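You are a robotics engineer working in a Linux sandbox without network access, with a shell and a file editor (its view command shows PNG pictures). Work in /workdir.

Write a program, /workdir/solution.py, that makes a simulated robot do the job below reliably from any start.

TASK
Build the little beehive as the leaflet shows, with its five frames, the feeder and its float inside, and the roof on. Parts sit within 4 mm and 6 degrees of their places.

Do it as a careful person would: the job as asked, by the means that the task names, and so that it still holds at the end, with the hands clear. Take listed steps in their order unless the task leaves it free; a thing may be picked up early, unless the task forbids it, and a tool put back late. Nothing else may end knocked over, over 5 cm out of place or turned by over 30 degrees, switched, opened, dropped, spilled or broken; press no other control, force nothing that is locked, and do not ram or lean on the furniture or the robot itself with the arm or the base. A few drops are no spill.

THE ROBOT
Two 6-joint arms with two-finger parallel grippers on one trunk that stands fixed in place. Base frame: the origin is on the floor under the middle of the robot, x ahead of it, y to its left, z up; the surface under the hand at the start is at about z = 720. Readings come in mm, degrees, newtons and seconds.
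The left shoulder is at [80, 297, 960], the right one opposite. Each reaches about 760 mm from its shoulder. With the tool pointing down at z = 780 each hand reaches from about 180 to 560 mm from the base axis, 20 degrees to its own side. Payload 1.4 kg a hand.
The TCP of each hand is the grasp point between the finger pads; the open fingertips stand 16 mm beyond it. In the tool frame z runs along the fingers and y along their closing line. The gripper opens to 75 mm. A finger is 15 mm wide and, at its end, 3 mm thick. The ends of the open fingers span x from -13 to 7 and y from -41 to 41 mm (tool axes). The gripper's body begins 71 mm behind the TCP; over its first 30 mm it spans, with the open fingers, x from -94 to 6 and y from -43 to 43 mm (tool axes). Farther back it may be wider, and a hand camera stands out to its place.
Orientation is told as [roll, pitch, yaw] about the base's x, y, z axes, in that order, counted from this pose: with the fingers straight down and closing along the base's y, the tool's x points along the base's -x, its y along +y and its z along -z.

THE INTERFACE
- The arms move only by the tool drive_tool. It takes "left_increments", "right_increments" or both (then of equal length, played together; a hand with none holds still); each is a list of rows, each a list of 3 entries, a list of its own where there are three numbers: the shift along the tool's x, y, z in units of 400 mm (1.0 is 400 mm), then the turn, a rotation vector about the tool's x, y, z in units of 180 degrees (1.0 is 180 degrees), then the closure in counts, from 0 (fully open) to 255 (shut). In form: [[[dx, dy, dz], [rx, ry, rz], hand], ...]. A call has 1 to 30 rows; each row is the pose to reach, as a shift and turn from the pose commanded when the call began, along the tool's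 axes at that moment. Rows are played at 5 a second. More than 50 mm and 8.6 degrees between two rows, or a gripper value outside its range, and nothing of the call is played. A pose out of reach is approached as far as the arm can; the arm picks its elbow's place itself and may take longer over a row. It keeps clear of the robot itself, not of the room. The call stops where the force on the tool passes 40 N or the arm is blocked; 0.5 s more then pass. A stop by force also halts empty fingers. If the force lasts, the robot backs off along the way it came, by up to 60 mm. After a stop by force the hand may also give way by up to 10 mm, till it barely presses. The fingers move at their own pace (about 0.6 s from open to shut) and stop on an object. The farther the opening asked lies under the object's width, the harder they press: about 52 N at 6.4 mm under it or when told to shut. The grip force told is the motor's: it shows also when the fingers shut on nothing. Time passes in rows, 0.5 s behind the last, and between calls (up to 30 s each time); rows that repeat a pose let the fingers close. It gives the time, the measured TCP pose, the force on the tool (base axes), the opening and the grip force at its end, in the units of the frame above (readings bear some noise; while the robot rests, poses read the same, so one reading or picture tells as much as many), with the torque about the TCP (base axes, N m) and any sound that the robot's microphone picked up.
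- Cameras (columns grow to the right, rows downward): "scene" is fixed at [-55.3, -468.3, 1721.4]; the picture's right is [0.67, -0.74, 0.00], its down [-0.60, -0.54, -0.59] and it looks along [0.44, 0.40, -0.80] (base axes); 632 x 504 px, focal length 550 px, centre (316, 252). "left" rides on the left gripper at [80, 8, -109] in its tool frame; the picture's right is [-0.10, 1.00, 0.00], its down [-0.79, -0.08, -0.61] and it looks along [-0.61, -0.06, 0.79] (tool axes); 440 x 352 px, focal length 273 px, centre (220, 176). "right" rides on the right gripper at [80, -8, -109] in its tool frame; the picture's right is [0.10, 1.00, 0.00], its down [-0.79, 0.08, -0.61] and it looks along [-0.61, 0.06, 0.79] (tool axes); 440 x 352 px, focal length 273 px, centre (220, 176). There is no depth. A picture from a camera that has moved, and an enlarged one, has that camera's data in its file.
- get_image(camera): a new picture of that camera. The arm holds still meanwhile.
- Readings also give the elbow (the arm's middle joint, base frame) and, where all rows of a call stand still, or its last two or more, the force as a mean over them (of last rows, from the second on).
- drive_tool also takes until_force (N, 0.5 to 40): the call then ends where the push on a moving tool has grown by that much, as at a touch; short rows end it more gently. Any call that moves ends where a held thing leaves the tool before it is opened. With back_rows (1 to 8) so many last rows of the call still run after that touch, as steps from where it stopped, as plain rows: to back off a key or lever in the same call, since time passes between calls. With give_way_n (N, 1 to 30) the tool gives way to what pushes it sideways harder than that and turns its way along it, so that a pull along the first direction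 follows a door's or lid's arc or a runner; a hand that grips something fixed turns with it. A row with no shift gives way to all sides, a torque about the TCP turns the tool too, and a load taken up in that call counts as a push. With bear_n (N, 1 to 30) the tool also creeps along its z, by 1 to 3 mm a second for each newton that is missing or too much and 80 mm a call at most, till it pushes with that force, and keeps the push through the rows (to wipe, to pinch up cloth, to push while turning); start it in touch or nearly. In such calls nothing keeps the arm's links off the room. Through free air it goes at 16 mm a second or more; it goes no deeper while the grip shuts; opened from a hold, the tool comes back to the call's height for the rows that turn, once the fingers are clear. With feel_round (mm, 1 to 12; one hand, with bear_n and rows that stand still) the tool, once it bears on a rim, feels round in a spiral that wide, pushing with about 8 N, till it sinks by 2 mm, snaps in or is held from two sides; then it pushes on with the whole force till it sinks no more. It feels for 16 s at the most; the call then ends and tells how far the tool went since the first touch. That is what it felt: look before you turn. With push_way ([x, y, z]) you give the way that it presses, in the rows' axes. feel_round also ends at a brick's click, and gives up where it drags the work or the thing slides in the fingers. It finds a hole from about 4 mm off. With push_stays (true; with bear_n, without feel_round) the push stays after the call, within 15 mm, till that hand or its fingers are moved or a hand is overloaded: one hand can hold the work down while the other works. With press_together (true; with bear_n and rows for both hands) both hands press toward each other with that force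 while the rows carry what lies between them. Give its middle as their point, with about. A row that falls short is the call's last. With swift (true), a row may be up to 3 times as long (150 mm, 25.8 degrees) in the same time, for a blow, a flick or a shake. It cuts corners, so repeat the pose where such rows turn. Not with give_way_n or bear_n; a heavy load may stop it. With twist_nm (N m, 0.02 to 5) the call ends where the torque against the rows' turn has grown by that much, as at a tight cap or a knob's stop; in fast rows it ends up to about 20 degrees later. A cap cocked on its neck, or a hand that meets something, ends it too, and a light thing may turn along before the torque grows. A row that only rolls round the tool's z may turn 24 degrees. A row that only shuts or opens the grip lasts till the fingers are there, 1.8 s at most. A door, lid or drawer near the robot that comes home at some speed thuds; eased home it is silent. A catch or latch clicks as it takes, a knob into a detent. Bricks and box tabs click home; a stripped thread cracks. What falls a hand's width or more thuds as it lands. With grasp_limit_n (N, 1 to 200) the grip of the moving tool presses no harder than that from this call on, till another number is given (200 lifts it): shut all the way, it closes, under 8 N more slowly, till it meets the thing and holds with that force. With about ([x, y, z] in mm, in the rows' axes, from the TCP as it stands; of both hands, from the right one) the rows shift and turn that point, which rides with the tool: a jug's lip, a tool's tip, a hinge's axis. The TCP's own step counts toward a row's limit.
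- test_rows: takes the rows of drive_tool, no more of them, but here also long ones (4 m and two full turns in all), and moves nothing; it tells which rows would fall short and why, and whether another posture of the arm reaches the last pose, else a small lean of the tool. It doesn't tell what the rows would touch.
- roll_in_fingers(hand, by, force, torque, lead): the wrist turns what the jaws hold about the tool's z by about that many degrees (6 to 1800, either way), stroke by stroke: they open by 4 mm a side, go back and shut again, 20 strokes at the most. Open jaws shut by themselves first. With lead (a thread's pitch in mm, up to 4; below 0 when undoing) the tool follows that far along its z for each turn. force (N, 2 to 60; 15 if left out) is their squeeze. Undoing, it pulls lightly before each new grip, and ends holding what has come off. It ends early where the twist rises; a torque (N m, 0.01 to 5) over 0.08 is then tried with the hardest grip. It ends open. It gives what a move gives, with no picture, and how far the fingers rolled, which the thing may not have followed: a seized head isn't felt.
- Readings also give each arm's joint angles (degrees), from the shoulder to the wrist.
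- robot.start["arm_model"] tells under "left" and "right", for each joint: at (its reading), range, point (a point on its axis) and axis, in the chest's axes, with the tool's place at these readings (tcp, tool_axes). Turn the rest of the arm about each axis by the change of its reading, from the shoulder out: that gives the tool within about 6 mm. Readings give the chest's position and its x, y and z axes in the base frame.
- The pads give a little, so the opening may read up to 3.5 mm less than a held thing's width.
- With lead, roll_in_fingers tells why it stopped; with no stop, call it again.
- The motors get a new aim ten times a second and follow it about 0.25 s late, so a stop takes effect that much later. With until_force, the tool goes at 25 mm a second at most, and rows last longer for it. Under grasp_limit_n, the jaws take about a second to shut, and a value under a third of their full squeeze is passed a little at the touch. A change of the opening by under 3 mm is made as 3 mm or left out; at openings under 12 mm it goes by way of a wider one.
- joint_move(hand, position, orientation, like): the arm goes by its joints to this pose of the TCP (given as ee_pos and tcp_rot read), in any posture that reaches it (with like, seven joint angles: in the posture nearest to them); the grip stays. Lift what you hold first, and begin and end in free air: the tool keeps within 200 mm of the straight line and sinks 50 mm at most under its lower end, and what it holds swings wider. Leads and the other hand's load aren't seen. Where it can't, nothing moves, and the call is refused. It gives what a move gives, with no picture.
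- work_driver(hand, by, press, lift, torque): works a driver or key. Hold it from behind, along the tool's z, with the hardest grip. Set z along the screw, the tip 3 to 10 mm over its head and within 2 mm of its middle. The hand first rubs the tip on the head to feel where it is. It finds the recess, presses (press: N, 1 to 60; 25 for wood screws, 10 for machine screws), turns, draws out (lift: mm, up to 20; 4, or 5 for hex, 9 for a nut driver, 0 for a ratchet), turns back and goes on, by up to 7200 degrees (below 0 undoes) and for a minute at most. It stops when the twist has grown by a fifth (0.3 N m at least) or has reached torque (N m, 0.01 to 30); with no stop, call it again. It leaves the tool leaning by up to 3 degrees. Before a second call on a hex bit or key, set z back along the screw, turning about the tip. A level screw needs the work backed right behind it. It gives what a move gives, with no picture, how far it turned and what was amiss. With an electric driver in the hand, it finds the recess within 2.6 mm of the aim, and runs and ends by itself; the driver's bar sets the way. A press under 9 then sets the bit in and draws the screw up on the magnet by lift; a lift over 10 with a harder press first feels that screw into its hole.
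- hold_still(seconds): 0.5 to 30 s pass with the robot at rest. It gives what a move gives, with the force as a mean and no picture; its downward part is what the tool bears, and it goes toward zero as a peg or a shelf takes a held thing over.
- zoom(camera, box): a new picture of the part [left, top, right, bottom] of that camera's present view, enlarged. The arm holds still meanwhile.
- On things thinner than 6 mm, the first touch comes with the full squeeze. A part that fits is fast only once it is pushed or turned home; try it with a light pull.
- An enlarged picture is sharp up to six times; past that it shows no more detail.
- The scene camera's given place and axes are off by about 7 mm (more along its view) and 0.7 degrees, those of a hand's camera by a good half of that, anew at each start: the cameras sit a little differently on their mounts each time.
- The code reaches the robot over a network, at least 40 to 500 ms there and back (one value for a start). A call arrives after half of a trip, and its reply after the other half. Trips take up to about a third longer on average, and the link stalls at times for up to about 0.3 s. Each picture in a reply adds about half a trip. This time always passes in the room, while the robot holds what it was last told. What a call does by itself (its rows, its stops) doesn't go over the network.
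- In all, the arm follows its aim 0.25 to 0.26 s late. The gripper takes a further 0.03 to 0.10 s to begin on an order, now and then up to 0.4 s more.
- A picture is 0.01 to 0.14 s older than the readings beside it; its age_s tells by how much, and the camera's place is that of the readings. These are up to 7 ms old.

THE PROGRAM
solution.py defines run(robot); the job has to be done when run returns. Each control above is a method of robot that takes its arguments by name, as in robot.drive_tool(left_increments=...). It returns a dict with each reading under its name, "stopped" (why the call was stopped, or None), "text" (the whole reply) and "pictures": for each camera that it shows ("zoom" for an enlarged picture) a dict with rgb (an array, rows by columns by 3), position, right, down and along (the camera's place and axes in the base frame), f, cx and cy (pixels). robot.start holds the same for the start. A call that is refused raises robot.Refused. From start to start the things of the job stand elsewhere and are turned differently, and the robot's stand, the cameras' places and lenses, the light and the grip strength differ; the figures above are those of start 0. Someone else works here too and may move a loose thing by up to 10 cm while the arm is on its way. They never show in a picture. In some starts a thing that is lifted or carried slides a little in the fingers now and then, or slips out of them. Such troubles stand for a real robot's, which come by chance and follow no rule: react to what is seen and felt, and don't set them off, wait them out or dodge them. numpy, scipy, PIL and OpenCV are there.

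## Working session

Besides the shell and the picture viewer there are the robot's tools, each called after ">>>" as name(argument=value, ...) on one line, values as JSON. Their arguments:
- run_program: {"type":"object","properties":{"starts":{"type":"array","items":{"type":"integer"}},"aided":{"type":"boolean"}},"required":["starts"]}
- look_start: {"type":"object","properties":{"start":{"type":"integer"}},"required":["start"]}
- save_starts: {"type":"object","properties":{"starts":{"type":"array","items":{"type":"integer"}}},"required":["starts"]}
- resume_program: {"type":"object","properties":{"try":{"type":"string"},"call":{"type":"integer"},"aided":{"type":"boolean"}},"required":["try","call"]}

Start 0 reads:
time: 0.0
left_ee_pos: [295.5, 263.8, 992.8]
left_tcp_rot: [0.3, -0.2, -0.2]
left_force: [-0.2, -0.3, 0.0]
left_ft_torque: [0.0, 0.01, 0.01]
left_grip_width: 75.0
left_finger_force: 0.0
left_joint angles: [7.6, 2.0, 0.0, 99.6, 78.3, 90.3, 7.4]
left_elbow: [89.2, 296.0, 1224.0]
right_ee_pos: [294.8, -405.0, 975.5]
right_tcp_rot: [-0.4, 0.2, -0.2]
right_force: [0.2, 0.4, -0.3]
right_ft_torque: [-0.01, 0.04, 0.02]
right_grip_width: 75.0
right_finger_force: 0.0
right_joint angles: [-20.4, 5.7, 0.0, 99.7, 74.7, 90.4, -20.2]
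right_elbow: [103.0, -316.0, 1223.1]
chest position: [0.0, 0.1, 960.0]
chest axes: [[1.0, 0.0, 0.0], [0.0, 1.0, 0.0], [0.0, 0.0, 1.0]]
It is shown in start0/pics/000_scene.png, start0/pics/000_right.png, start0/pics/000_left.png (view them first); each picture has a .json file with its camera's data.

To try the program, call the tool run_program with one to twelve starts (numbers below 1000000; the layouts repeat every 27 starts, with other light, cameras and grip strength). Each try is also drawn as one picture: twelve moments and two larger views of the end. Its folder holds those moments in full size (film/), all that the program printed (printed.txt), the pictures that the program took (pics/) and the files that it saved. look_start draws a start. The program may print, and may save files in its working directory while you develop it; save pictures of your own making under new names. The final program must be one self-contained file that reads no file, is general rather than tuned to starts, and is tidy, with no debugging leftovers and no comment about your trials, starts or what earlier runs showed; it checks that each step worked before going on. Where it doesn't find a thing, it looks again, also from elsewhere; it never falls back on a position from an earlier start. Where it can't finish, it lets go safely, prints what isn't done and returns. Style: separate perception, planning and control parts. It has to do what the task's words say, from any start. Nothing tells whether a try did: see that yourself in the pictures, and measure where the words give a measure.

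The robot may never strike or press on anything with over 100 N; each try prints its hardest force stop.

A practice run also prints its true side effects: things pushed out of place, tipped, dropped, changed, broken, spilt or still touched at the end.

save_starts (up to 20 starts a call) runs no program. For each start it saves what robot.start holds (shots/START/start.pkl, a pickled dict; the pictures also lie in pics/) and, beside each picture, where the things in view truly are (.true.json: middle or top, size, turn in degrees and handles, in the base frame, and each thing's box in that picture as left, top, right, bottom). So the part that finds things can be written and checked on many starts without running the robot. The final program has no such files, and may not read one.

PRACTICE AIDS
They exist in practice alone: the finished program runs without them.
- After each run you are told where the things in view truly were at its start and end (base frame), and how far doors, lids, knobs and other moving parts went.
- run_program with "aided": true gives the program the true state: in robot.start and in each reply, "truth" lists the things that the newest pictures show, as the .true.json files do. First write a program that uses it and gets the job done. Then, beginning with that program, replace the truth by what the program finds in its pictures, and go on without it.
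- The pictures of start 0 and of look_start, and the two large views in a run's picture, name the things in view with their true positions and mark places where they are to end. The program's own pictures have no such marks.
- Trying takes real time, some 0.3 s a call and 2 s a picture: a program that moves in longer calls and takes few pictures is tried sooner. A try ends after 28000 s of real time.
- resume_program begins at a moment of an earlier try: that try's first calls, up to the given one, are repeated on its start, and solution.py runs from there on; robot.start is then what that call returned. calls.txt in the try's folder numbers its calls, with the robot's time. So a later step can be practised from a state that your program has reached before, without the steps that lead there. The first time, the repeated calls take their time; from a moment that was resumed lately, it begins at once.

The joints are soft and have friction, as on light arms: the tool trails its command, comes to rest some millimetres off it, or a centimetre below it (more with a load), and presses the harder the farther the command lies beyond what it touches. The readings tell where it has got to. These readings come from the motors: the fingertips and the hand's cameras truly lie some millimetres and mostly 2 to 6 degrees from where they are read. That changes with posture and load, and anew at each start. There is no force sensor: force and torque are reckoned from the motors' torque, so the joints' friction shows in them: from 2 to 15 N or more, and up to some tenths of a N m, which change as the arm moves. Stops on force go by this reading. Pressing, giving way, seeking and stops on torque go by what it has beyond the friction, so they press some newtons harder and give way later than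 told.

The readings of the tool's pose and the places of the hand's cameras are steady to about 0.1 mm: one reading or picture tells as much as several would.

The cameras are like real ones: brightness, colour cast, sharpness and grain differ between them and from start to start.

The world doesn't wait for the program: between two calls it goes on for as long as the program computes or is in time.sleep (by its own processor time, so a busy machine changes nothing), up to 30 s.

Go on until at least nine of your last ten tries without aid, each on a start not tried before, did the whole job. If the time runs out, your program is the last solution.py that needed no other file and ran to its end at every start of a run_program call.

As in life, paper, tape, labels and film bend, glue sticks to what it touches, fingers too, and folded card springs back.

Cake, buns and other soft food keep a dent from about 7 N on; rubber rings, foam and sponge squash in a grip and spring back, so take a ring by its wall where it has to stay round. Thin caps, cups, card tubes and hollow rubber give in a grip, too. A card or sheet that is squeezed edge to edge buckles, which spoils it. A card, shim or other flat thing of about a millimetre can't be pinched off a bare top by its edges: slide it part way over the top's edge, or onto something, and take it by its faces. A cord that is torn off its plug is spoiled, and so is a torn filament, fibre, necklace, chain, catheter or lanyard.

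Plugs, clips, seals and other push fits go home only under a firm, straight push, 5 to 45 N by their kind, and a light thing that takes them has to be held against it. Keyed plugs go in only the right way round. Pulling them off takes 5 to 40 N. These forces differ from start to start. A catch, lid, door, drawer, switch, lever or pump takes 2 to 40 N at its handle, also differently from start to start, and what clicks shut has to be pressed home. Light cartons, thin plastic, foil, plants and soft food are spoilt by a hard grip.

```bash
cd /workdir; ls -laR . | head -50; for f in start0/pics/*.json; do echo $f; cat $f; echo; done; nproc; free -g; python3 -V; pip list 2>/dev/null
```

```text
.:
total 16
drwxr-xr-x  4 agent agent 4096 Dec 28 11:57 .
drwxr-xr-x 22 root  root  4096 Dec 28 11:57 ..
drwxr-xr-x  2 agent agent 4096 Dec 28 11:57 pics
drwxr-xr-x  3 agent agent 4096 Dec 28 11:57 start0

./pics:
total 8
drwxr-xr-x 2 agent agent 4096 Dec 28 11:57 .
drwxr-xr-x 4 agent agent 4096 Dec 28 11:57 ..

./start0:
total 12
drwxr-xr-x 3 agent agent 4096 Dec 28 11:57 .
drwxr-xr-x 4 agent agent 4096 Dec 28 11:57 ..
drwxr-xr-x 2 agent agent 4096 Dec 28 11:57 pics

./start0/pics:
total 976
drwxr-xr-x 2 agent agent   4096 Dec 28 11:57 .
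drwxr-xr-x 3 agent agent   4096 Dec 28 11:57 ..
-rw-r--r-- 1 agent agent    196 Jan  1  1970 000_left.json
-rw-r--r-- 1 agent agent 234699 Jan  1  1970 000_left.png
-rw-r--r-- 1 agent agent    197 Jan  1  1970 000_right.json
-rw-r--r-- 1 agent agent 217285 Jan  1  1970 000_right.png
-rw-r--r-- 1 agent agent    196 Jan  1  1970 000_scene.json
-rw-r--r-- 1 agent agent 519994 Jan  1  1970 000_scene.png
start0/pics/000_left.json
{"position": [215.5, 271.2, 1101.6], "right": [0.1009, 0.9949, 0.005], "down": [0.7854, -0.0826, 0.6136], "along": [0.6108, -0.0579, -0.7897], "f": 273.4, "cx": 220.0, "cy": 176.0, "age_s": 0.013}
start0/pics/000_right.json
{"position": [215.3, -411.7, 1085.0], "right": [-0.0947, 0.9955, -0.0067], "down": [0.7895, 0.0792, 0.6086], "along": [0.6064, 0.0524, -0.7934], "f": 273.4, "cx": 220.0, "cy": 176.0, "age_s": 0.04}
start0/pics/000_scene.json
{"position": [-55.3, -468.3, 1721.4], "right": [0.6696, -0.7427, 0.0], "down": [-0.597, -0.5382, -0.5949], "along": [0.4419, 0.3984, -0.8038], "f": 550.2, "cx": 316.0, "cy": 252.0, "age_s": 0.057}
2
               total        used        free      shared  buff/cache   available
Mem:               3           0           3           0           0           3
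Swap:              0           0           0
Python 3.13.15
```

View /workdir/start0/pics/000_scene.png

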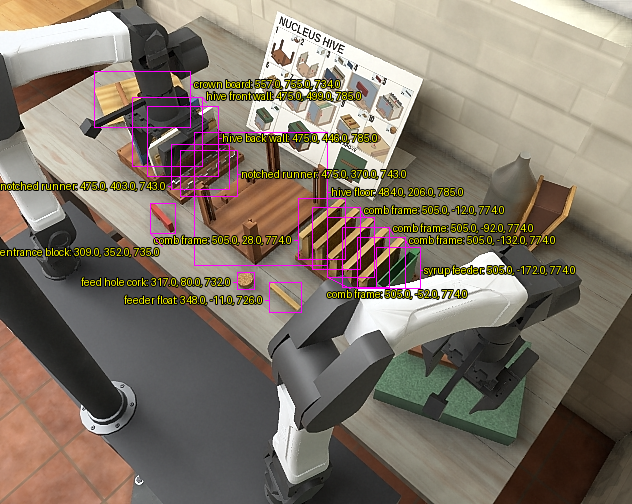

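View /workdir/start0/pics/000_right.png

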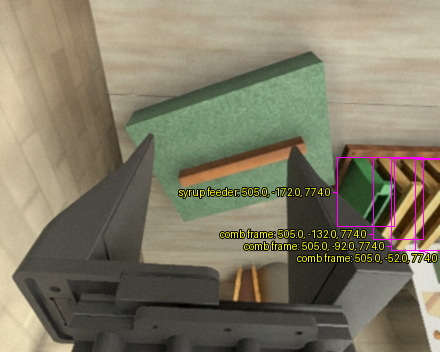

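View /workdir/start0/pics/000_left.png

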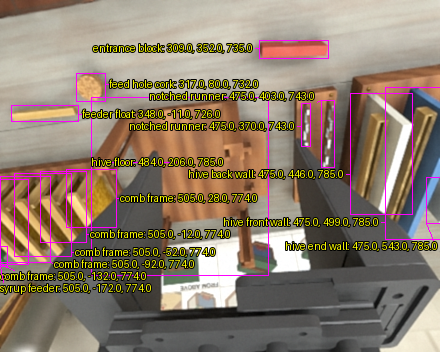

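>>> save_starts(starts=[0,1,2,3,4,5,6,7,8,9,10,11,12,13])

```text
shots/0: start.pkl, pics/000_scene.true.json, pics/000_right.true.json, pics/000_left.true.json
shots/1: start.pkl, pics/000_scene.true.json, pics/000_right.true.json, pics/000_left.true.json
shots/2: start.pkl, pics/000_scene.true.json, pics/000_right.true.json, pics/000_left.true.json
shots/3: start.pkl, pics/000_scene.true.json, pics/000_right.true.json, pics/000_left.true.json
shots/4: start.pkl, pics/000_scene.true.json, pics/000_right.true.json, pics/000_left.true.json
shots/5: start.pkl, pics/000_scene.true.json, pics/000_right.true.json, pics/000_left.true.json
shots/6: start.pkl, pics/000_scene.true.json, pics/000_right.true.json, pics/000_left.true.json
shots/7: start.pkl, pics/000_scene.true.json, pics/000_right.true.json, pics/000_left.true.json
shots/8: start.pkl, pics/000_scene.true.json, pics/000_right.true.json, pics/000_left.true.json
shots/9: start.pkl, pics/000_scene.true.json, pics/000_right.true.json, pics/000_left.true.json
shots/10: start.pkl, pics/000_scene.true.json, pics/000_right.true.json, pics/000_left.true.json
shots/11: start.pkl, pics/000_scene.true.json, pics/000_right.true.json, pics/000_left.true.json
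shots/12: start.pkl, pics/000_scene.true.json, pics/000_right.true.json, pics/000_left.true.json
shots/13: start.pkl, pics/000_scene.true.json, pics/000_right.true.json, pics/000_left.true.json
```

```bash
cd /workdir; cat > solution.py <<'EOF'
def run(robot):
    import numpy as np
    print({k:(v if k not in ('pictures',) else list(v)) for k,v in robot.start.items()})
    print([m for m in dir(robot) if not m.startswith('_')])
    r=robot.zoom(camera='scene', box=[235,0,445,200])
    print(r['text'])
    for box in ([255,10,355,90],[330,40,430,120],[245,70,345,150],[315,100,415,190],[180,120,340,270],[285,190,430,300]):
        r=robot.zoom(camera='scene', box=box)
        print(r['pictures']['zoom']['rgb'].shape, r['time'])
EOF
```

```text
(no output)
```

>>> run_program(starts=[0], aided=true)

```text
start 0: the program crashed; ended at 0 s after 2 calls; force stops 0; side effects: none; picture: runs/002_start0/film.png
truly, at the start (base frame, mm): hive floor middle [484.0, 206.0, 785.0], turned 179.0 degrees; hive end wall middle [475.0, 543.0, 785.0], turned -90.0 degrees; hive front wall middle [475.0, 499.0, 785.0], turned 0.0 degrees; hive back wall middle [475.0, 446.0, 785.0], turned 0.0 degrees; notched runner middle [475.0, 403.0, 743.0], turned 0.0 degrees; notched runner middle [475.0, 370.0, 743.0], turned 0.0 degrees; comb frame middle [505.0, 28.0, 774.0], turned -90.0 degrees; comb frame middle [505.0, -12.0, 774.0], turned -90.0 degrees; comb frame middle [505.0, -52.0, 774.0], turned -90.0 degrees; comb frame middle [505.0, -92.0, 774.0], turned -90.0 degrees; comb frame middle [505.0, -132.0, 774.0], turned -90.0 degrees; syrup feeder middle [505.0, -172.0, 774.0], turned -90.0 degrees; feeder float middle [348.0, -11.0, 726.0], turned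 -3.0 degrees; entrance block middle [309.0, 352.0, 735.0], turned -97.0 degrees; crown board middle [557.0, 755.0, 734.0], turned 158.0 degrees; feed hole cork middle [317.0, 80.0, 732.0], turned 24.0 degrees
truly, at the end (base frame, mm): hive floor middle [484.0, 206.0, 785.0], turned 179.0 degrees; hive end wall middle [475.0, 543.0, 785.0], turned -90.0 degrees; hive front wall middle [475.0, 499.0, 785.0], turned 0.0 degrees; hive back wall middle [475.0, 446.0, 785.0], turned 0.0 degrees; notched runner middle [475.0, 403.0, 743.0], turned 0.0 degrees; notched runner middle [475.0, 370.0, 743.0], turned 0.0 degrees; comb frame middle [505.0, 28.0, 774.0], turned -90.0 degrees; comb frame middle [505.0, -12.0, 774.0], turned -90.0 degrees; comb frame middle [505.0, -52.0, 774.0], turned -90.0 degrees; comb frame middle [505.0, -92.0, 774.0], turned -90.0 degrees; comb frame middle [505.0, -132.0, 774.0], turned -90.0 degrees; syrup feeder middle [505.0, -172.0, 774.0], turned -90.0 degrees; feeder float middle [348.0, -11.0, 726.0], turned -3.0 degrees; entrance block middle [309.0, 352.0, 735.0], turned -97.0 degrees; crown board middle [557.0, 755.0, 734.0], turned 158.0 degrees; feed hole cork middle [317.0, 80.0, 732.0], turned 24.0 degrees
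}, {'name': 'feeder float', 'centre': [348.0, -11.0, 726.0], 'size': [12.0, 96.0, 12.0], 'yaw': -3.0, 'tilt': 0, 'foot_top_z': [720.0, 732.0]}, {'name': 'entrance block', 'centre': [309.0, 352.0, 735.0], 'size': [80.0, 12.0, 30.0], 'yaw': -97.0, 'tilt': 0, 'foot_top_z': [720.0, 750.0]}, {'name': 'crown board', 'centre': [557.0, 755.0, 734.0], 'size': [232.0, 172.0, 28.0], 'yaw': 158.0, 'tilt': 0, 'foot_top_z': [720.0, 748.0]}, {'name': 'feed hole cork', 'centre': [317.0, 80.0, 732.0], 'size': [34.0, 34.0, 24.0], 'yaw': 24.0, 'tilt': 0, 'foot_top_z': [720.0, 744.0]}], 'pictures': ['scene', 'right', 'left'], 'arm_model': {'left': {'at': [7.63, 2.02, 0.0, 99.55, 78.31, 90.33, 7.39], 'range': [[-148.0, 173.0], [-88.0, 118.0], [0.0, 0.0], [2.0, 175.0], [-88.0, 88.0], [2.0, 178.0], [-118.0, 118.0]], 'point': [[60.0, 300.0, -40.9], [79.8, 297.3, 0.0], [79.8, 297.3, 0.0], [89.1, 296.1, 263.8], [338.9, 262.6, 273.4], [378.2, 257.4, 199.5], [339.1, 262.8, 164.1]], 'axis': [[0.0, 0.0, -1.0], [0.1327, 0.9912, 0.0], [0.0, 0.0, 0.0], [0.1327, 0.9912, 0.0], [0.1327, 0.9912, 0.0], [0.9912, -0.1327, 0.0019], [-0.0027, -0.0054, 1.0]], 'slides': [False, False, False, False, False, False, False], 'tcp': [295.5, 263.7, 33.0], 'tool_axes': [[-1.0, 0.0041, -0.0026], [0.0041, 1.0, 0.0054], [0.0027, 0.0054, -1.0]]}, 'right': {'at': [-20.39, 5.67, 0.0, 99.68, 74.7, 90.43, -20.19], 'range': [[-148.0, 173.0], [-88.0, 118.0], [0.0, 0.0], [2.0, 175.0], [-88.0, 88.0], [2.0, 178.0], [-118.0, 118.0]], 'point': [[60.0, -300.0, -40.9], [78.8, -306.9, 0.0], [78.8, -306.9, 0.0], [103.2, -316.0, 262.7], [339.5, -403.9, 255.7], [376.5, -417.6, 181.7], [339.4, -404.1, 146.4]], 'axis': [[0.0, 0.0, 1.0], [0.3484, 0.9374, 0.0], [0.0, 0.0, 0.0], [0.3484, 0.9374, 0.0], [0.3484, 0.9374, 0.0], [-0.9374, 0.3484, 0.0007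], [-0.0033, -0.0068, -1.0]], 'slides': [False, False, False, False, False, False, False], 'tcp': [294.9, -404.9, 15.6], 'tool_axes': [[-1.0, 0.0035, 0.0033], [0.0035, 1.0, -0.0068], [-0.0033, -0.0068, -1.0]]}}}
['Refused', 'start']
2.52 times; it has an f, cx and cy of its own
Traceback (most recent call last):
  File "solution.py", line 9, in run
    print(r['pictures']['zoom']['rgb'].shape, r['time'])
                                              ~^^^^^^^^
KeyError: 'time'
```

```bash
cd /workdir; cat > solution.py <<'EOF'
def run(robot):
    import numpy as np
    r=robot.zoom(camera='scene', box=[235,0,445,200])
    print(r['text'])
    for box in ([255,10,355,90],[330,40,430,120],[245,70,345,150],[315,100,415,190],[180,120,340,270],[285,190,430,300]):
        r=robot.zoom(camera='scene', box=box)
        print(r['pictures']['zoom']['rgb'].shape, r.keys())
EOF
cat runs/002_start0/printed.txt | head -c 5000; ls -R runs; cat shots/0/pics/000_scene.true.json
```

```text
{'stopped': None, 'text': 'time: 0.0\nleft_ee_pos: [295.5, 263.8, 992.8]\nleft_tcp_rot: [0.3, -0.2, -0.2]\nleft_force: [-0.2, -0.3, 0.0]\nleft_ft_torque: [0.0, 0.01, 0.01]\nleft_grip_width: 75.0\nleft_finger_force: 0.0\nleft_joint angles: [7.6, 2.0, 0.0, 99.6, 78.3, 90.3, 7.4]\nleft_elbow: [89.2, 296.0, 1224.0]\nright_ee_pos: [294.8, -405.0, 975.5]\nright_tcp_rot: [-0.4, 0.2, -0.2]\nright_force: [0.2, 0.4, -0.3]\nright_ft_torque: [-0.01, 0.04, 0.02]\nright_grip_width: 75.0\nright_finger_force: 0.0\nright_joint angles: [-20.4, 5.7, 0.0, 99.7, 74.7, 90.4, -20.2]\nright_elbow: [103.0, -316.0, 1223.1]\nchest position: [0.0, 0.1, 960.0]\nchest axes: [[1.0, 0.0, 0.0], [0.0, 1.0, 0.0], [0.0, 0.0, 1.0]]', 'time': 0.0, 'left_ee_pos': [295.5, 263.8, 992.8], 'left_tcp_rot': [0.3, -0.2, -0.2], 'left_force': [-0.2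, -0.3, 0.0], 'left_ft_torque': [0.0, 0.01, 0.01], 'left_grip_width': 75.0, 'left_finger_force': 0.0, 'left_joint angles': [7.6, 2.0, 0.0, 99.6, 78.3, 90.3, 7.4], 'left_elbow': [89.2, 296.0, 1224.0], 'right_ee_pos': [294.8, -405.0, 975.5], 'right_tcp_rot': [-0.4, 0.2, -0.2], 'right_force': [0.2, 0.4, -0.3], 'right_ft_torque': [-0.01, 0.04, 0.02], 'right_grip_width': 75.0, 'right_finger_force': 0.0, 'right_joint angles': [-20.4, 5.7, 0.0, 99.7, 74.7, 90.4, -20.2], 'right_elbow': [103.0, -316.0, 1223.1], 'chest position': [0.0, 0.1, 960.0], 'chest axes': [[1.0, 0.0, 0.0], [0.0, 1.0, 0.0], [0.0, 0.0, 1.0]], 'truth': [{'name': 'hive floor', 'centre': [484.0, 206.0, 785.0], 'size': [234.0, 212.0, 130.0], 'yaw': 179.0, 'tilt': 0, 'foot_top_z': [720.0, 850.0]}, {'name': 'hive end wall', 'centre': [475.0, 543.0, 785.0], 'size': [10.0, 138.0, 115.0], 'yaw': -90.0, 'tilt': 0, 'foot_top_z': [728.0, 843.0]}, {'name': 'hive front wall', 'centre': [475.0, 499.0, 785.0], 'size': [198.0, 23.0, 115.0], 'yaw': 0.0, 'tilt': 0, 'foot_top_z': [728.0, 843.0]}, {'name': 'hive back wall', 'centre': [475.0, 446.0, 785.0], 'size': [198.0, 23.0, 115.0], 'yaw': 0.0, 'tilt': 0, 'foot_top_z': [728.0, 843.0]}, {'name': 'notched runner', 'centre': [475.0, 403.0, 743.0], 'size': [180.0, 4.0, 30.0], 'yaw': 0.0, 'tilt': 0, 'foot_top_z': [728.0, 758.0]}, {'name': 'notched runner', 'centre': [475.0, 370.0, 743.0], 'size': [180.0, 4.0, 30.0], 'yaw': 0.0, 'tilt': 0, 'foot_top_z': [728.0, 758.0]}, {'name': 'comb frame', 'centre': [505.0, 28.0, 774.0], 'size': [20.0, 138.0, 93.0], 'yaw': -90.0, 'tilt': 0, 'foot_top_z': [728.0, 821.0]}, {'name': 'comb frame', 'centre': [505.0, -12.0, 774.0], 'size': [20.0, 138.0, 93.0], 'yaw': -90.0, 'tilt': 0, 'foot_top_z': [728.0, 821.0]}, {'name': 'comb frame', 'centre': [505.0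, -52.0, 774.0], 'size': [20.0, 138.0, 93.0], 'yaw': -90.0, 'tilt': 0, 'foot_top_z': [728.0, 821.0]}, {'name': 'comb frame', 'centre': [505.0, -92.0, 774.0], 'size': [20.0, 138.0, 93.0], 'yaw': -90.0, 'tilt': 0, 'foot_top_z': [728.0, 821.0]}, {'name': 'comb frame', 'centre': [505.0, -132.0, 774.0], 'size': [20.0, 138.0, 93.0], 'yaw': -90.0, 'tilt': 0, 'foot_top_z': [728.0, 821.0]}, {'name': 'syrup feeder', 'centre': [505.0, -172.0, 774.0], 'size': [22.0, 138.0, 93.0], 'yaw': -90.0, 'tilt': 0, 'foot_top_z': [728.0, 821.0]}, {'name': 'feeder float', 'centre': [348.0, -11.0, 726.0], 'size': [12.0, 96.0, 12.0], 'yaw': -3.0, 'tilt': 0, 'foot_top_z': [720.0, 732.0]}, {'name': 'entrance block', 'centre': [309.0, 352.0, 735.0], 'size': [80.0, 12.0, 30.0], 'yaw': -97.0, 'tilt': 0, 'foot_top_z': [720.0, 750.0]}, {'name': 'crown board', 'centre': [557.0, 755.0, 734.0], 'size': [232.0, 172.0, 28.0], 'yaw': 158.0, 'tilt': 0, 'foot_top_z': [720.0, 748.0]}, {'name': 'feed hole cork', 'centre': [317.0, 80.0, 732.0], 'size': [34.0, 34.0, 24.0], 'yaw': 24.0, 'tilt': 0, 'foot_top_z': [720.0, 744.0]}], 'pictures': ['scene', 'right', 'left'], 'arm_model': {'left': {'at': [7.63, 2.02, 0.0, 99.55, 78.31, 90.33, 7.39], 'range': [[-148.0, 173.0], [-88.0, 118.0], [0.0, 0.0], [2.0, 175.0], [-88.0, 88.0], [2.0, 178.0], [-118.0, 118.0]], 'point': [[60.0, 300.0, -40.9], [79.8, 297.3, 0.0], [79.8, 297.3, 0.0], [89.1, 296.1, 263.8], [338.9, 262.6, 273.4], [378.2, 257.4, 199.5], [339.1, 262.8, 164.1]], 'axis': [[0.0, 0.0, -1.0], [0.1327, 0.9912, 0.0], [0.0, 0.0, 0.0], [0.1327, 0.9912, 0.0], [0.1327, 0.9912, 0.0], [0.9912, -0.1327, 0.0019], [-0.0027, -0.0054, 1.0]], 'slides': [False, False, False, False, False, False, False], 'tcp': [295.5, 263.7, 33.0], 'tool_axes': [[-1.0, 0.0041, -0.0026], [0.0041, 1.0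, 0.0054], [0.0027, 0.0054, -1.0]]}, 'right': {'at': [-20.39, 5.67, 0.0, 99.68, 74.7, 90.43, -20.19], 'range': [[-148.0, 173.0], [-88.0, 118.0], [0.0, 0.0], [2.0, 175.0], [-88.0, 88.0], [2.0, 178.0], [-118.0, 118.0]], 'point': [[60.0, -300.0, -40.9], [78.8, -306.9, 0.0], [78.8, -306.9, 0.0], [103.2, -316.0, 262.7], [339.5, -403.9, 255.7], [376.5, -417.6, 181.7], [339.4, -404.1, 146.4]], 'axis': [[0.0, 0.0, 1.0], [0.3484, 0.9374, 0.0], [0.0, 0.0, 0.0], [0.3484, 0.9374, 0.0], [0.3484, 0.9374, 0.0], [-0.9374, 0.3484, 0.0007], [-0.0033, -0.0068, -1.0]], 'slides': [False, False, Faruns:
002_start0

runs/002_start0:
calls.txt
film
film.png
pics
printed.txt
solution.py

runs/002_start0/film:
00_0s.png
01_0s.png
02_0s.png
03_0s.png
04_0s.png
05_0s.png
06_0s.png
07_0s.png
08_0s.png
09_0s.png
10_0s.png
11_0s.png

runs/002_start0/pics:
000_left.json
000_left.png
000_right.json
000_right.png
000_scene.json
000_scene.png
001_zoom.json
001_zoom.png
002_zoom.json
002_zoom.png
{"time_s": 0.0, "things": [{"name": "hive floor", "centre": [484.0, 206.0, 785.0], "size": [234.0, 212.0, 130.0], "yaw": 179.0, "tilt": 0, "foot_top_z": [720.0, 850.0], "box": [194, 132, 327, 265]}, {"name": "hive end wall", "centre": [475.0, 543.0, 785.0], "size": [10.0, 138.0, 115.0], "yaw": -90.0, "tilt": 0, "foot_top_z": [728.0, 843.0]}, {"name": "hive front wall", "centre": [475.0, 499.0, 785.0], "size": [198.0, 23.0, 115.0], "yaw": 0.0, "tilt": 0, "foot_top_z": [728.0, 843.0], "box": [132, 97, 202, 166]}, {"name": "hive back wall", "centre": [475.0, 446.0, 785.0], "size": [198.0, 23.0, 115.0], "yaw": 0.0, "tilt": 0, "foot_top_z": [728.0, 843.0], "box": [147, 106, 218, 176]}, {"name": "notched runner", "centre": [475.0, 403.0, 743.0], "size": [180.0, 4.0, 30.0], "yaw": 0.0, "tilt": 0, "foot_top_z": [728.0, 758.0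], "box": [171, 144, 229, 189]}, {"name": "notched runner", "centre": [475.0, 370.0, 743.0], "size": [180.0, 4.0, 30.0], "yaw": 0.0, "tilt": 0, "foot_top_z": [728.0, 758.0], "box": [180, 150, 237, 196]}, {"name": "comb frame", "centre": [505.0, 28.0, 774.0], "size": [20.0, 138.0, 93.0], "yaw": -90.0, "tilt": 0, "foot_top_z": [728.0, 821.0], "box": [298, 198, 345, 259]}, {"name": "comb frame", "centre": [505.0, -12.0, 774.0], "size": [20.0, 138.0, 93.0], "yaw": -90.0, "tilt": 0, "foot_top_z": [728.0, 821.0], "box": [312, 207, 360, 269]}, {"name": "comb frame", "centre": [505.0, -52.0, 774.0], "size": [20.0, 138.0, 93.0], "yaw": -90.0, "tilt": 0, "foot_top_z": [728.0, 821.0], "box": [327, 217, 374, 277]}, {"name": "comb frame", "centre": [505.0, -92.0, 774.0], "size": [20.0, 138.0, 93.0], "yaw": -90.0, "tilt": 0, "foot_top_z": [728.0, 821.0], "box": [342, 227, 389, 287]}, {"name": "comb frame", "centre": [505.0, -132.0, 774.0], "size": [20.0, 138.0, 93.0], "yaw": -90.0, "tilt": 0, "foot_top_z": [728.0, 821.0], "box": [357, 237, 405, 288]}, {"name": "syrup feeder", "centre": [505.0, -172.0, 774.0], "size": [22.0, 138.0, 93.0], "yaw": -90.0, "tilt": 0, "foot_top_z": [728.0, 821.0], "box": [376, 247, 420, 288]}, {"name": "feeder float", "centre": [348.0, -11.0, 726.0], "size": [12.0, 96.0, 12.0], "yaw": -3.0, "tilt": 0, "foot_top_z": [720.0, 732.0], "box": [269, 282, 301, 312]}, {"name": "entrance block", "centre": [309.0, 352.0, 735.0], "size": [80.0, 12.0, 30.0], "yaw": -97.0, "tilt": 0, "foot_top_z": [720.0, 750.0], "box": [150, 203, 175, 233]}, {"name": "crown board", "centre": [557.0, 755.0, 734.0], "size": [232.0, 172.0, 28.0], "yaw": 158.0, "tilt": 0, "foot_top_z": [720.0, 748.0], "box": [94, 71, 190, 127]}, {"name": "feed hole cork", "centre": [317.0, 80.0, 732.0], "size":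 [34.0, 34.0, 24.0], "yaw": 24.0, "tilt": 0, "foot_top_z": [720.0, 744.0], "box": [237, 272, 254, 289]}]}
```

>>> run_program(starts=[0], aided=true)

```text
start 0: the program ran to its end; ended at 1 s after 7 calls; force stops 0; side effects: none; picture: runs/003_start0/film.png
truly, at the start (base frame, mm): hive floor middle [484.0, 206.0, 785.0], turned 179.0 degrees; hive end wall middle [475.0, 543.0, 785.0], turned -90.0 degrees; hive front wall middle [475.0, 499.0, 785.0], turned 0.0 degrees; hive back wall middle [475.0, 446.0, 785.0], turned 0.0 degrees; notched runner middle [475.0, 403.0, 743.0], turned 0.0 degrees; notched runner middle [475.0, 370.0, 743.0], turned 0.0 degrees; comb frame middle [505.0, 28.0, 774.0], turned -90.0 degrees; comb frame middle [505.0, -12.0, 774.0], turned -90.0 degrees; comb frame middle [505.0, -52.0, 774.0], turned -90.0 degrees; comb frame middle [505.0, -92.0, 774.0], turned -90.0 degrees; comb frame middle [505.0, -132.0, 774.0], turned -90.0 degrees; syrup feeder middle [505.0, -172.0, 774.0], turned -90.0 degrees; feeder float middle [348.0, -11.0, 726.0], turned -3.0 degrees; entrance block middle [309.0, 352.0, 735.0], turned -97.0 degrees; crown board middle [557.0, 755.0, 734.0], turned 158.0 degrees; feed hole cork middle [317.0, 80.0, 732.0], turned 24.0 degrees
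truly, at the end (base frame, mm): hive floor middle [484.0, 206.0, 785.0], turned 179.0 degrees; hive end wall middle [475.0, 543.0, 785.0], turned -90.0 degrees; hive front wall middle [475.0, 499.0, 785.0], turned 0.0 degrees; hive back wall middle [475.0, 446.0, 785.0], turned 0.0 degrees; notched runner middle [475.0, 403.0, 743.0], turned 0.0 degrees; notched runner middle [475.0, 370.0, 743.0], turned 0.0 degrees; comb frame middle [505.0, 28.0, 774.0], turned -90.0 degrees; comb frame middle [505.0, -12.0, 774.0], turned -90.0 degrees; comb frame middle [505.0, -52.0, 774.0], turned -90.0 degrees; comb frame middle [505.0, -92.0, 774.0], turned -90.0 degrees; comb frame middle [505.0, -132.0, 774.0], turned -90.0 degrees; syrup feeder middle [505.0, -172.0, 774.0], turned -90.0 degrees; feeder float middle [348.0, -11.0, 726.0], turned -3.0 degrees; entrance block middle [309.0, 352.0, 735.0], turned -97.0 degrees; crown board middle [557.0, 755.0, 734.0], turned 158.0 degrees; feed hole cork middle [317.0, 80.0, 732.0], turned 24.0 degrees
2.52 times; it has an f, cx and cy of its own
(504, 632, 3) dict_keys(['stopped', 'text', '6.30 times; it has an f, cx and cy of its own', 'truth', 'pictures'])
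(504, 632, 3) dict_keys(['stopped', 'text', '6.30 times; it has an f, cx and cy of its own', 'truth', 'pictures'])
(504, 632, 3) dict_keys(['stopped', 'text', '6.30 times; it has an f, cx and cy of its own', 'truth', 'pictures'])
(504, 632, 3) dict_keys(['stopped', 'text', '5.60 times; it has an f, cx and cy of its own', 'truth', 'pictures'])
(504, 632, 3) dict_keys(['stopped', 'text', '3.36 times; it has an f, cx and cy of its own', 'truth', 'pictures'])
(504, 632, 3) dict_keys(['stopped', 'text', '4.36 times; it has an f, cx and cy of its own', 'truth', 'pictures'])
```

View /workdir/runs/003_start0/pics/001_zoom.png

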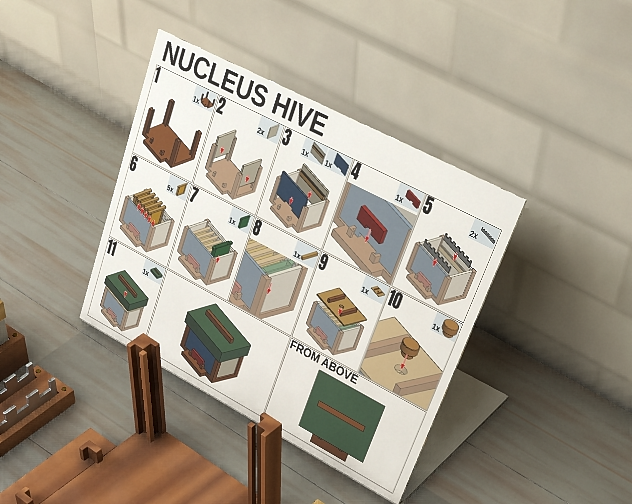

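View /workdir/runs/003_start0/pics/002_zoom.png

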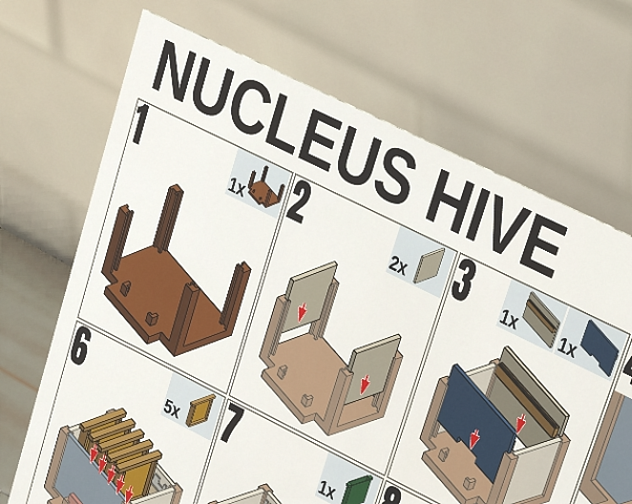

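View /workdir/runs/003_start0/pics/003_zoom.png

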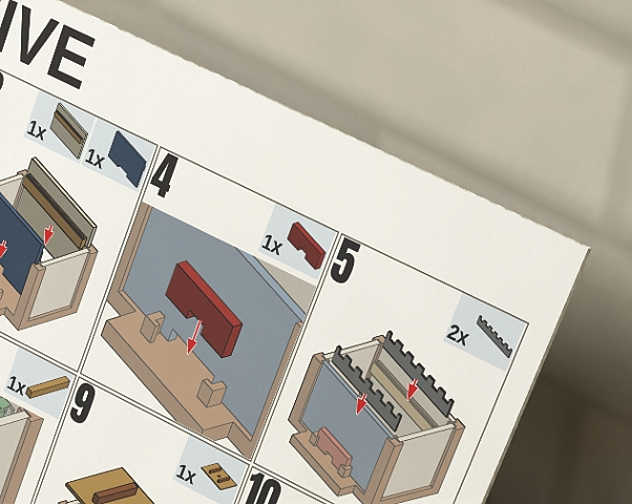

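View /workdir/runs/003_start0/pics/004_zoom.png

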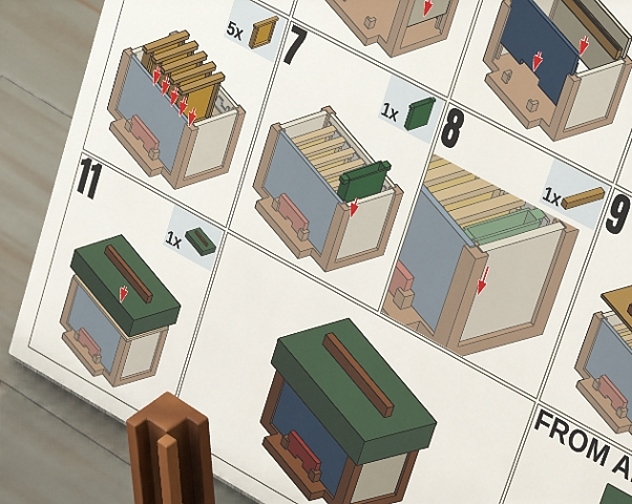

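View /workdir/runs/003_start0/pics/005_zoom.png

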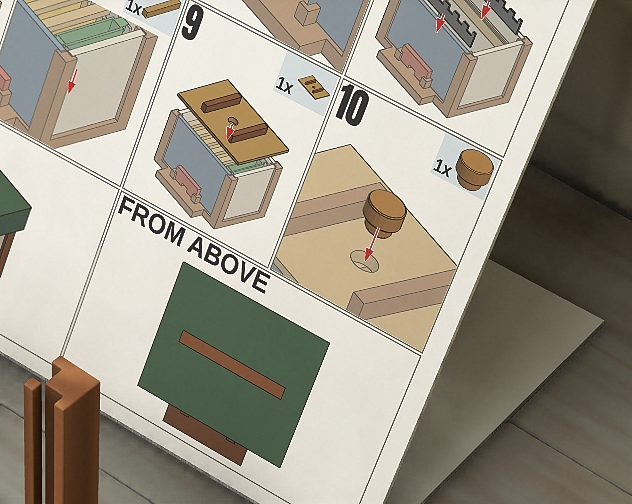

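View /workdir/runs/003_start0/pics/006_zoom.png

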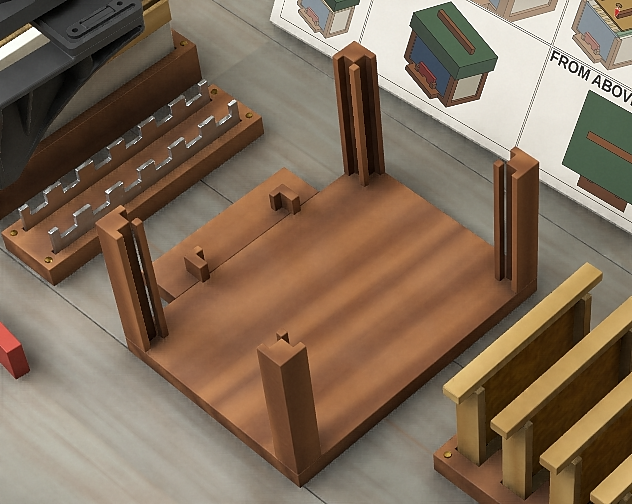

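View /workdir/runs/003_start0/pics/007_zoom.png

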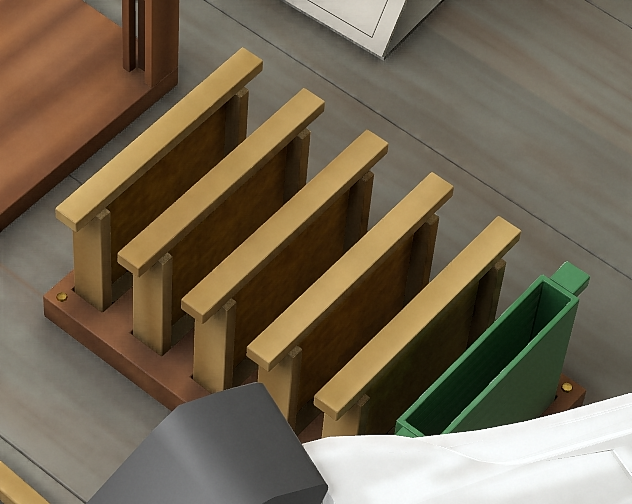

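View /workdir/runs/003_start0/film.png

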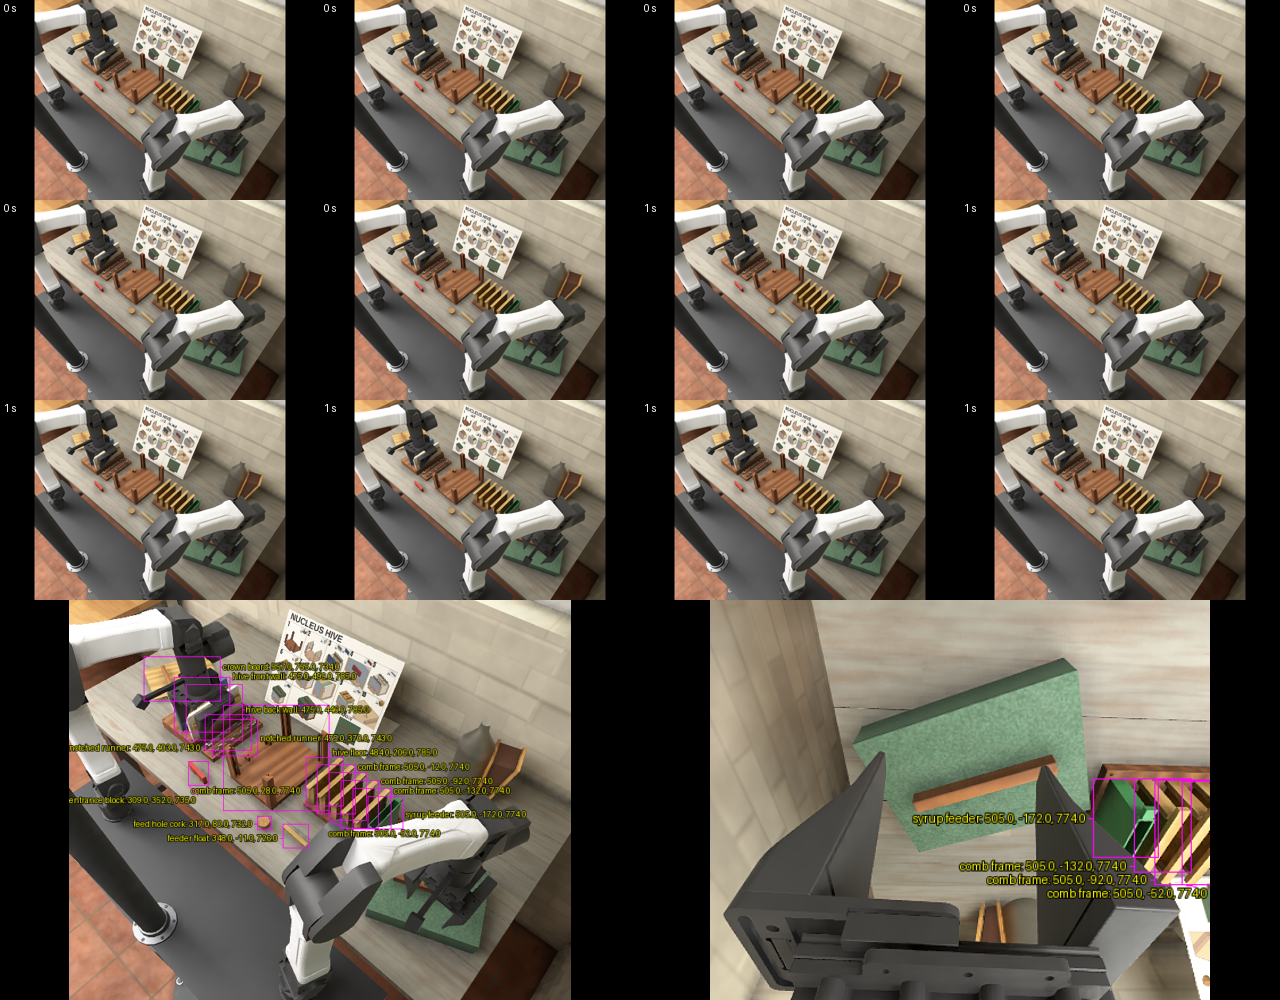

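```bash
cd /workdir; cat > tools_montage.py <<'EOF'
import sys
from PIL import Image
def montage(files,out,cols=2,scale=1.0):
    ims=[Image.open(f).convert('RGB') for f in files]
    w=max(i.width for i in ims);h=max(i.height for i in ims)
    w=int(w*scale);h=int(h*scale)
    rows=(len(ims)+cols-1)//cols
    M=Image.new('RGB',(w*cols,h*rows))
    for k,i in enumerate(ims):
        M.paste(i.resize((int(i.width*scale),int(i.height*scale)),Image.LANCZOS),((k%cols)*w,(k//cols)*h))
    M.save(out)
if __name__=='__main__':
    montage(sys.argv[4:],sys.argv[1],int(sys.argv[2]),float(sys.argv[3]))
EOF
ls shots/1 shots/1/pics; mkdir -p v
python3 tools_montage.py v/a.png 3 1 shots/{1,2,3,4,5,6}/pics/000_scene.png
python3 tools_montage.py v/b.png 3 1 shots/{7,8,9,10,11,12}/pics/000_scene.png
python3 - <<'EOF'
import pickle,json,glob
for s in range(14):
    d=pickle.load(open(f'shots/{s}/start.pkl','rb'))
    print('---',s,d['left_ee_pos'],d['right_ee_pos'],d['chest position'],d['pictures']['scene']['position'],d['pictures']['scene']['f'],d['pictures']['left']['f'],d['pictures']['right']['f'])
    seen={}
    for f in glob.glob(f'shots/{s}/pics/*.true.json'):
        for t in json.load(open(f))['things']:
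            seen[(t['name'],tuple(t['centre']))]=t
    print('; '.join(f"{t['name'].replace('hive ','')} {[int(x) for x in t['centre']]} {t['yaw']:.0f}" for t in seen.values()))
EOF
```

```text
shots/1:
pics
start.pkl

shots/1/pics:
000_left.json
000_left.png
000_left.true.json
000_right.json
000_right.png
000_right.true.json
000_scene.json
000_scene.png
000_scene.true.json
--- 0 [295.5, 263.8, 992.8] [294.8, -405.0, 975.5] [0.0, 0.1, 960.0] [ -55.3 -468.3 1721.4] 550.2 273.4 273.4
floor [484, 206, 785] 179; end wall [475, 543, 785] -90; front wall [475, 499, 785] 0; back wall [475, 446, 785] 0; notched runner [475, 403, 743] 0; notched runner [475, 370, 743] 0; comb frame [505, 28, 774] -90; comb frame [505, -12, 774] -90; comb frame [505, -52, 774] -90; comb frame [505, -92, 774] -90; comb frame [505, -132, 774] -90; syrup feeder [505, -172, 774] -90; feeder float [348, -11, 726] -3; entrance block [309, 352, 735] -97; crown board [557, 755, 734] 158; feed hole cork [317, 80, 732] 24
--- 1 [353.5, 492.1, 949.8] [239.7, -485.7, 1015.1] [-0.1, -0.1, 960.1] [  68.2 -536.4 1812.8] 555.4 273.4 273.4
floor [475, 43, 785] -81; end wall [525, 430, 785] -90; end wall [525, 393, 785] -90; front wall [525, 349, 785] 0; back wall [525, 296, 785] 0; notched runner [525, 253, 743] 0; notched runner [525, 220, 743] 0; comb frame [555, -122, 774] -90; comb frame [555, -162, 774] -90; comb frame [555, -202, 774] -90; comb frame [555, -242, 774] -90; comb frame [555, -282, 774] -90; syrup feeder [555, -322, 774] -90; feeder float [355, -189, 726] -141; entrance block [338, 241, 735] 118; crown board [493, 624, 734] -132
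--- 2 [265.0, 583.0, 951.6] [294.0, -408.1, 995.5] [-0.1, -0.1, 960.0] [ 190.  -611.4 1730.1] 504.6 273.4 273.4
floor [441, 185, 785] 97; end wall [475, 580, 785] -90; end wall [475, 543, 785] -90; front wall [475, 500, 785] 0; back wall [475, 447, 785] 0; notched runner [475, 403, 743] 0; notched runner [475, 370, 743] 0; comb frame [505, 28, 774] -90; comb frame [505, -12, 774] -90; comb frame [505, -52, 774] -90; comb frame [505, -92, 774] -90; comb frame [505, -132, 774] -90; syrup feeder [505, -172, 774] -90; feeder float [291, -266, 726] 158; entrance block [291, 600, 735] 76; crown board [513, 765, 734] 152
--- 3 [292.7, 563.1, 952.1] [280.5, -429.6, 968.9] [-0.1, 0.1, 960.0] [  72.4 -479.3 1860.6] 564.9 273.4 273.4
floor [409, 161, 785] 170; end wall [425, 530, 785] -90; end wall [425, 493, 785] -90; front wall [425, 450, 785] 0; back wall [425, 397, 785] 0; notched runner [425, 353, 743] 0; notched runner [425, 320, 743] 0; comb frame [455, -22, 774] -90; comb frame [455, -62, 774] -90; comb frame [455, -102, 774] -90; comb frame [455, -142, 774] -90; comb frame [455, -182, 774] -90; syrup feeder [455, -222, 774] -90; feeder float [278, -261, 726] 108; entrance block [230, 275, 735] 112; crown board [573, 744, 734] -155
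--- 4 [304.9, 551.6, 950.8] [349.9, -498.0, 950.2] [0.1, 0.1, 960.0] [ -73.  -472.2 1792.6] 630.3 273.4 273.4
floor [420, 146, 785] -95; end wall [425, 530, 785] -90; end wall [425, 493, 785] -90; front wall [425, 450, 785] 0; back wall [425, 397, 785] 0; notched runner [425, 353, 743] 0; notched runner [425, 320, 743] 0; comb frame [455, -22, 774] -90; comb frame [455, -62, 774] -90; comb frame [455, -102, 774] -90; comb frame [455, -142, 774] -90; comb frame [455, -182, 774] -90; syrup feeder [455, -222, 774] -90; feeder float [279, -66, 726] 123; entrance block [241, 377, 735] -153; crown board [478, 719, 734] 161
--- 5 [321.4, 90.0, 950.5] [352.6, -179.3, 950.2] [0.0, -0.0, 960.0] [ -93.8 1111.9 1094. ] 692.4 273.4 273.4
floor [293, 14, 785] -86; end wall [375, 380, 785] -90; end wall [375, 343, 785] -90; front wall [375, 299, 785] 0; back wall [375, 246, 785] 0; notched runner [375, 203, 743] 0; notched runner [375, 170, 743] 0; comb frame [405, -172, 774] -90; comb frame [405, -212, 774] -90; comb frame [405, -252, 774] -90; comb frame [405, -292, 774] -90; comb frame [405, -332, 774] -90; syrup feeder [405, -372, 774] -90; entrance block [193, 360, 735] -31; crown board [442, 559, 734] -117; feed hole cork [489, -77, 732] -171
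--- 6 [308.6, 245.8, 1013.2] [292.4, -410.5, 992.4] [0.0, 0.1, 959.9] [  -7.6  288.2 2025.4] 495.1 273.4 273.4
floor [373, 181, 785] -91; end wall [375, 580, 785] -90; end wall [375, 543, 785] -90; front wall [375, 500, 785] 0; back wall [375, 447, 785] 0; notched runner [375, 403, 743] 0; notched runner [375, 370, 743] 0; comb frame [405, 28, 774] -90; comb frame [405, -12, 774] -90; comb frame [405, -52, 774] -90; comb frame [405, -92, 774] -90; comb frame [405, -132, 774] -90; syrup feeder [405, -172, 774] -90; feeder float [211, -1, 726] 29; entrance block [187, 105, 735] 57; crown board [370, 747, 734] 31
--- 7 [373.5, 452.1, 948.2] [265.2, -583.4, 952.2] [0.1, -0.3, 960.1] [-330.3  823.9 1908.1] 678.2 273.4 273.4
floor [465, -10, 785] 178; end wall [475, 380, 785] -90; end wall [475, 343, 785] -90; front wall [475, 299, 785] 0; back wall [475, 246, 785] 0; notched runner [475, 203, 743] 0; notched runner [475, 170, 743] 0; comb frame [505, -172, 774] -90; comb frame [505, -212, 774] -90; comb frame [505, -252, 774] -90; comb frame [505, -292, 774] -90; comb frame [505, -332, 774] -90; syrup feeder [505, -372, 774] -90; feeder float [285, 4, 726] -7; entrance block [296, 374, 735] 107; crown board [500, 566, 734] -52
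--- 8 [339.2, 509.2, 949.7] [311.3, -121.4, 950.5] [-0.0, 0.1, 959.9] [-197.7 -909.  1326.3] 605.3 273.4 273.4
floor [400, 49, 785] -100; end wall [375, 430, 785] -90; end wall [375, 393, 785] -90; front wall [375, 349, 785] 0; back wall [375, 296, 785] 0; notched runner [375, 253, 743] 0; notched runner [375, 220, 743] 0; comb frame [405, -122, 774] -90; comb frame [405, -162, 774] -90; comb frame [405, -202, 774] -90; comb frame [405, -242, 774] -90; comb frame [405, -282, 774] -90; syrup feeder [405, -322, 774] -90; feeder float [215, -296, 726] -119; crown board [373, 632, 734] 35; roof [261, -518, 754] 100
--- 9 [288.1, 565.3, 952.8] [284.5, -429.8, 950.4] [0.1, 0.1, 960.1] [ -29.  -591.  1732.4] 506.9 273.4 273.4
floor [514, 162, 785] 105; end wall [475, 530, 785] -90; end wall [475, 493, 785] -90; front wall [475, 449, 785] 0; back wall [475, 396, 785] 0; notched runner [475, 353, 743] 0; notched runner [475, 320, 743] 0; comb frame [505, -22, 774] -90; comb frame [505, -62, 774] -90; comb frame [505, -102, 774] -90; comb frame [505, -142, 774] -90; comb frame [505, -182, 774] -90; syrup feeder [505, -222, 774] -90; entrance block [321, 479, 735] -152; crown board [415, 715, 734] 37; roof [551, -419, 754] 47
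--- 10 [328.2, 528.9, 950.3] [329.0, -526.5, 951.5] [-0.2, 0.1, 960.0] [ 225.5 -637.2 1742.8] 500.2 273.4 273.4
floor [520, 43, 785] -83; end wall [525, 430, 785] -90; end wall [525, 393, 785] -90; front wall [525, 349, 785] 0; back wall [525, 296, 785] 0; notched runner [525, 253, 743] 0; notched runner [525, 220, 743] 0; comb frame [555, -122, 774] -90; comb frame [555, -162, 774] -90; comb frame [555, -202, 774] -90; comb frame [555, -242, 774] -90; comb frame [555, -282, 774] -90; syrup feeder [555, -322, 774] -90; feeder float [335, -220, 726] -25; entrance block [321, 324, 735] 87; crown board [456, 598, 734] 8
--- 11 [259.7, 465.4, 989.0] [261.5, -458.4, 1013.1] [-0.0, -0.0, 959.9] [ 157.   795.  1800.4] 405.1 273.4 273.4
floor [451, 100, 785] -95; end wall [475, 480, 785] -90; end wall [475, 443, 785] -90; front wall [475, 399, 785] 0; back wall [475, 346, 785] 0; notched runner [475, 303, 743] 0; notched runner [475, 270, 743] 0; comb frame [505, -72, 774] -90; comb frame [505, -112, 774] -90; comb frame [505, -152, 774] -90; comb frame [505, -192, 774] -90; comb frame [505, -232, 774] -90; syrup feeder [505, -272, 774] -90; feeder float [378, -124, 726] -169; entrance block [276, 157, 735] 50; crown board [458, 654, 734] 38
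--- 12 [228.9, 493.8, 997.3] [286.3, -424.5, 1012.5] [-0.0, 0.1, 960.0] [ -47.   298.4 2030.5] 498.3 273.4 273.4
floor [371, 152, 785] -18; end wall [425, 530, 785] -90; end wall [425, 493, 785] -90; front wall [425, 449, 785] 0; back wall [425, 396, 785] 0; notched runner [425, 353, 743] 0; notched runner [425, 320, 743] 0; comb frame [455, -22, 774] -90; comb frame [455, -62, 774] -90; comb frame [455, -102, 774] -90; comb frame [455, -142, 774] -90; comb frame [455, -182, 774] -90; syrup feeder [455, -222, 774] -90; feeder float [319, -147, 726] -91; entrance block [255, 539, 735] 88; crown board [415, 719, 734] 64
--- 13 [295.2, 155.5, 972.6] [323.6, -83.5, 950.5] [-0.2, 0.0, 960.0] [-218.6 1221.5 1810.7] 692.4 273.4 273.4
floor [353, 139, 785] -88; end wall [375, 530, 785] -90; end wall [375, 493, 785] -90; front wall [375, 449, 785] 0; back wall [375, 396, 785] 0; notched runner [375, 353, 743] 0; notched runner [375, 320, 743] 0; comb frame [405, -22, 774] -90; comb frame [405, -62, 774] -90; comb frame [405, -102, 774] -90; comb frame [405, -142, 774] -90; comb frame [405, -182, 774] -90; syrup feeder [405, -222, 774] -90; feeder float [262, -97, 726] -138; entrance block [205, 145, 735] 99; crown board [331, 718, 734] 96
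```

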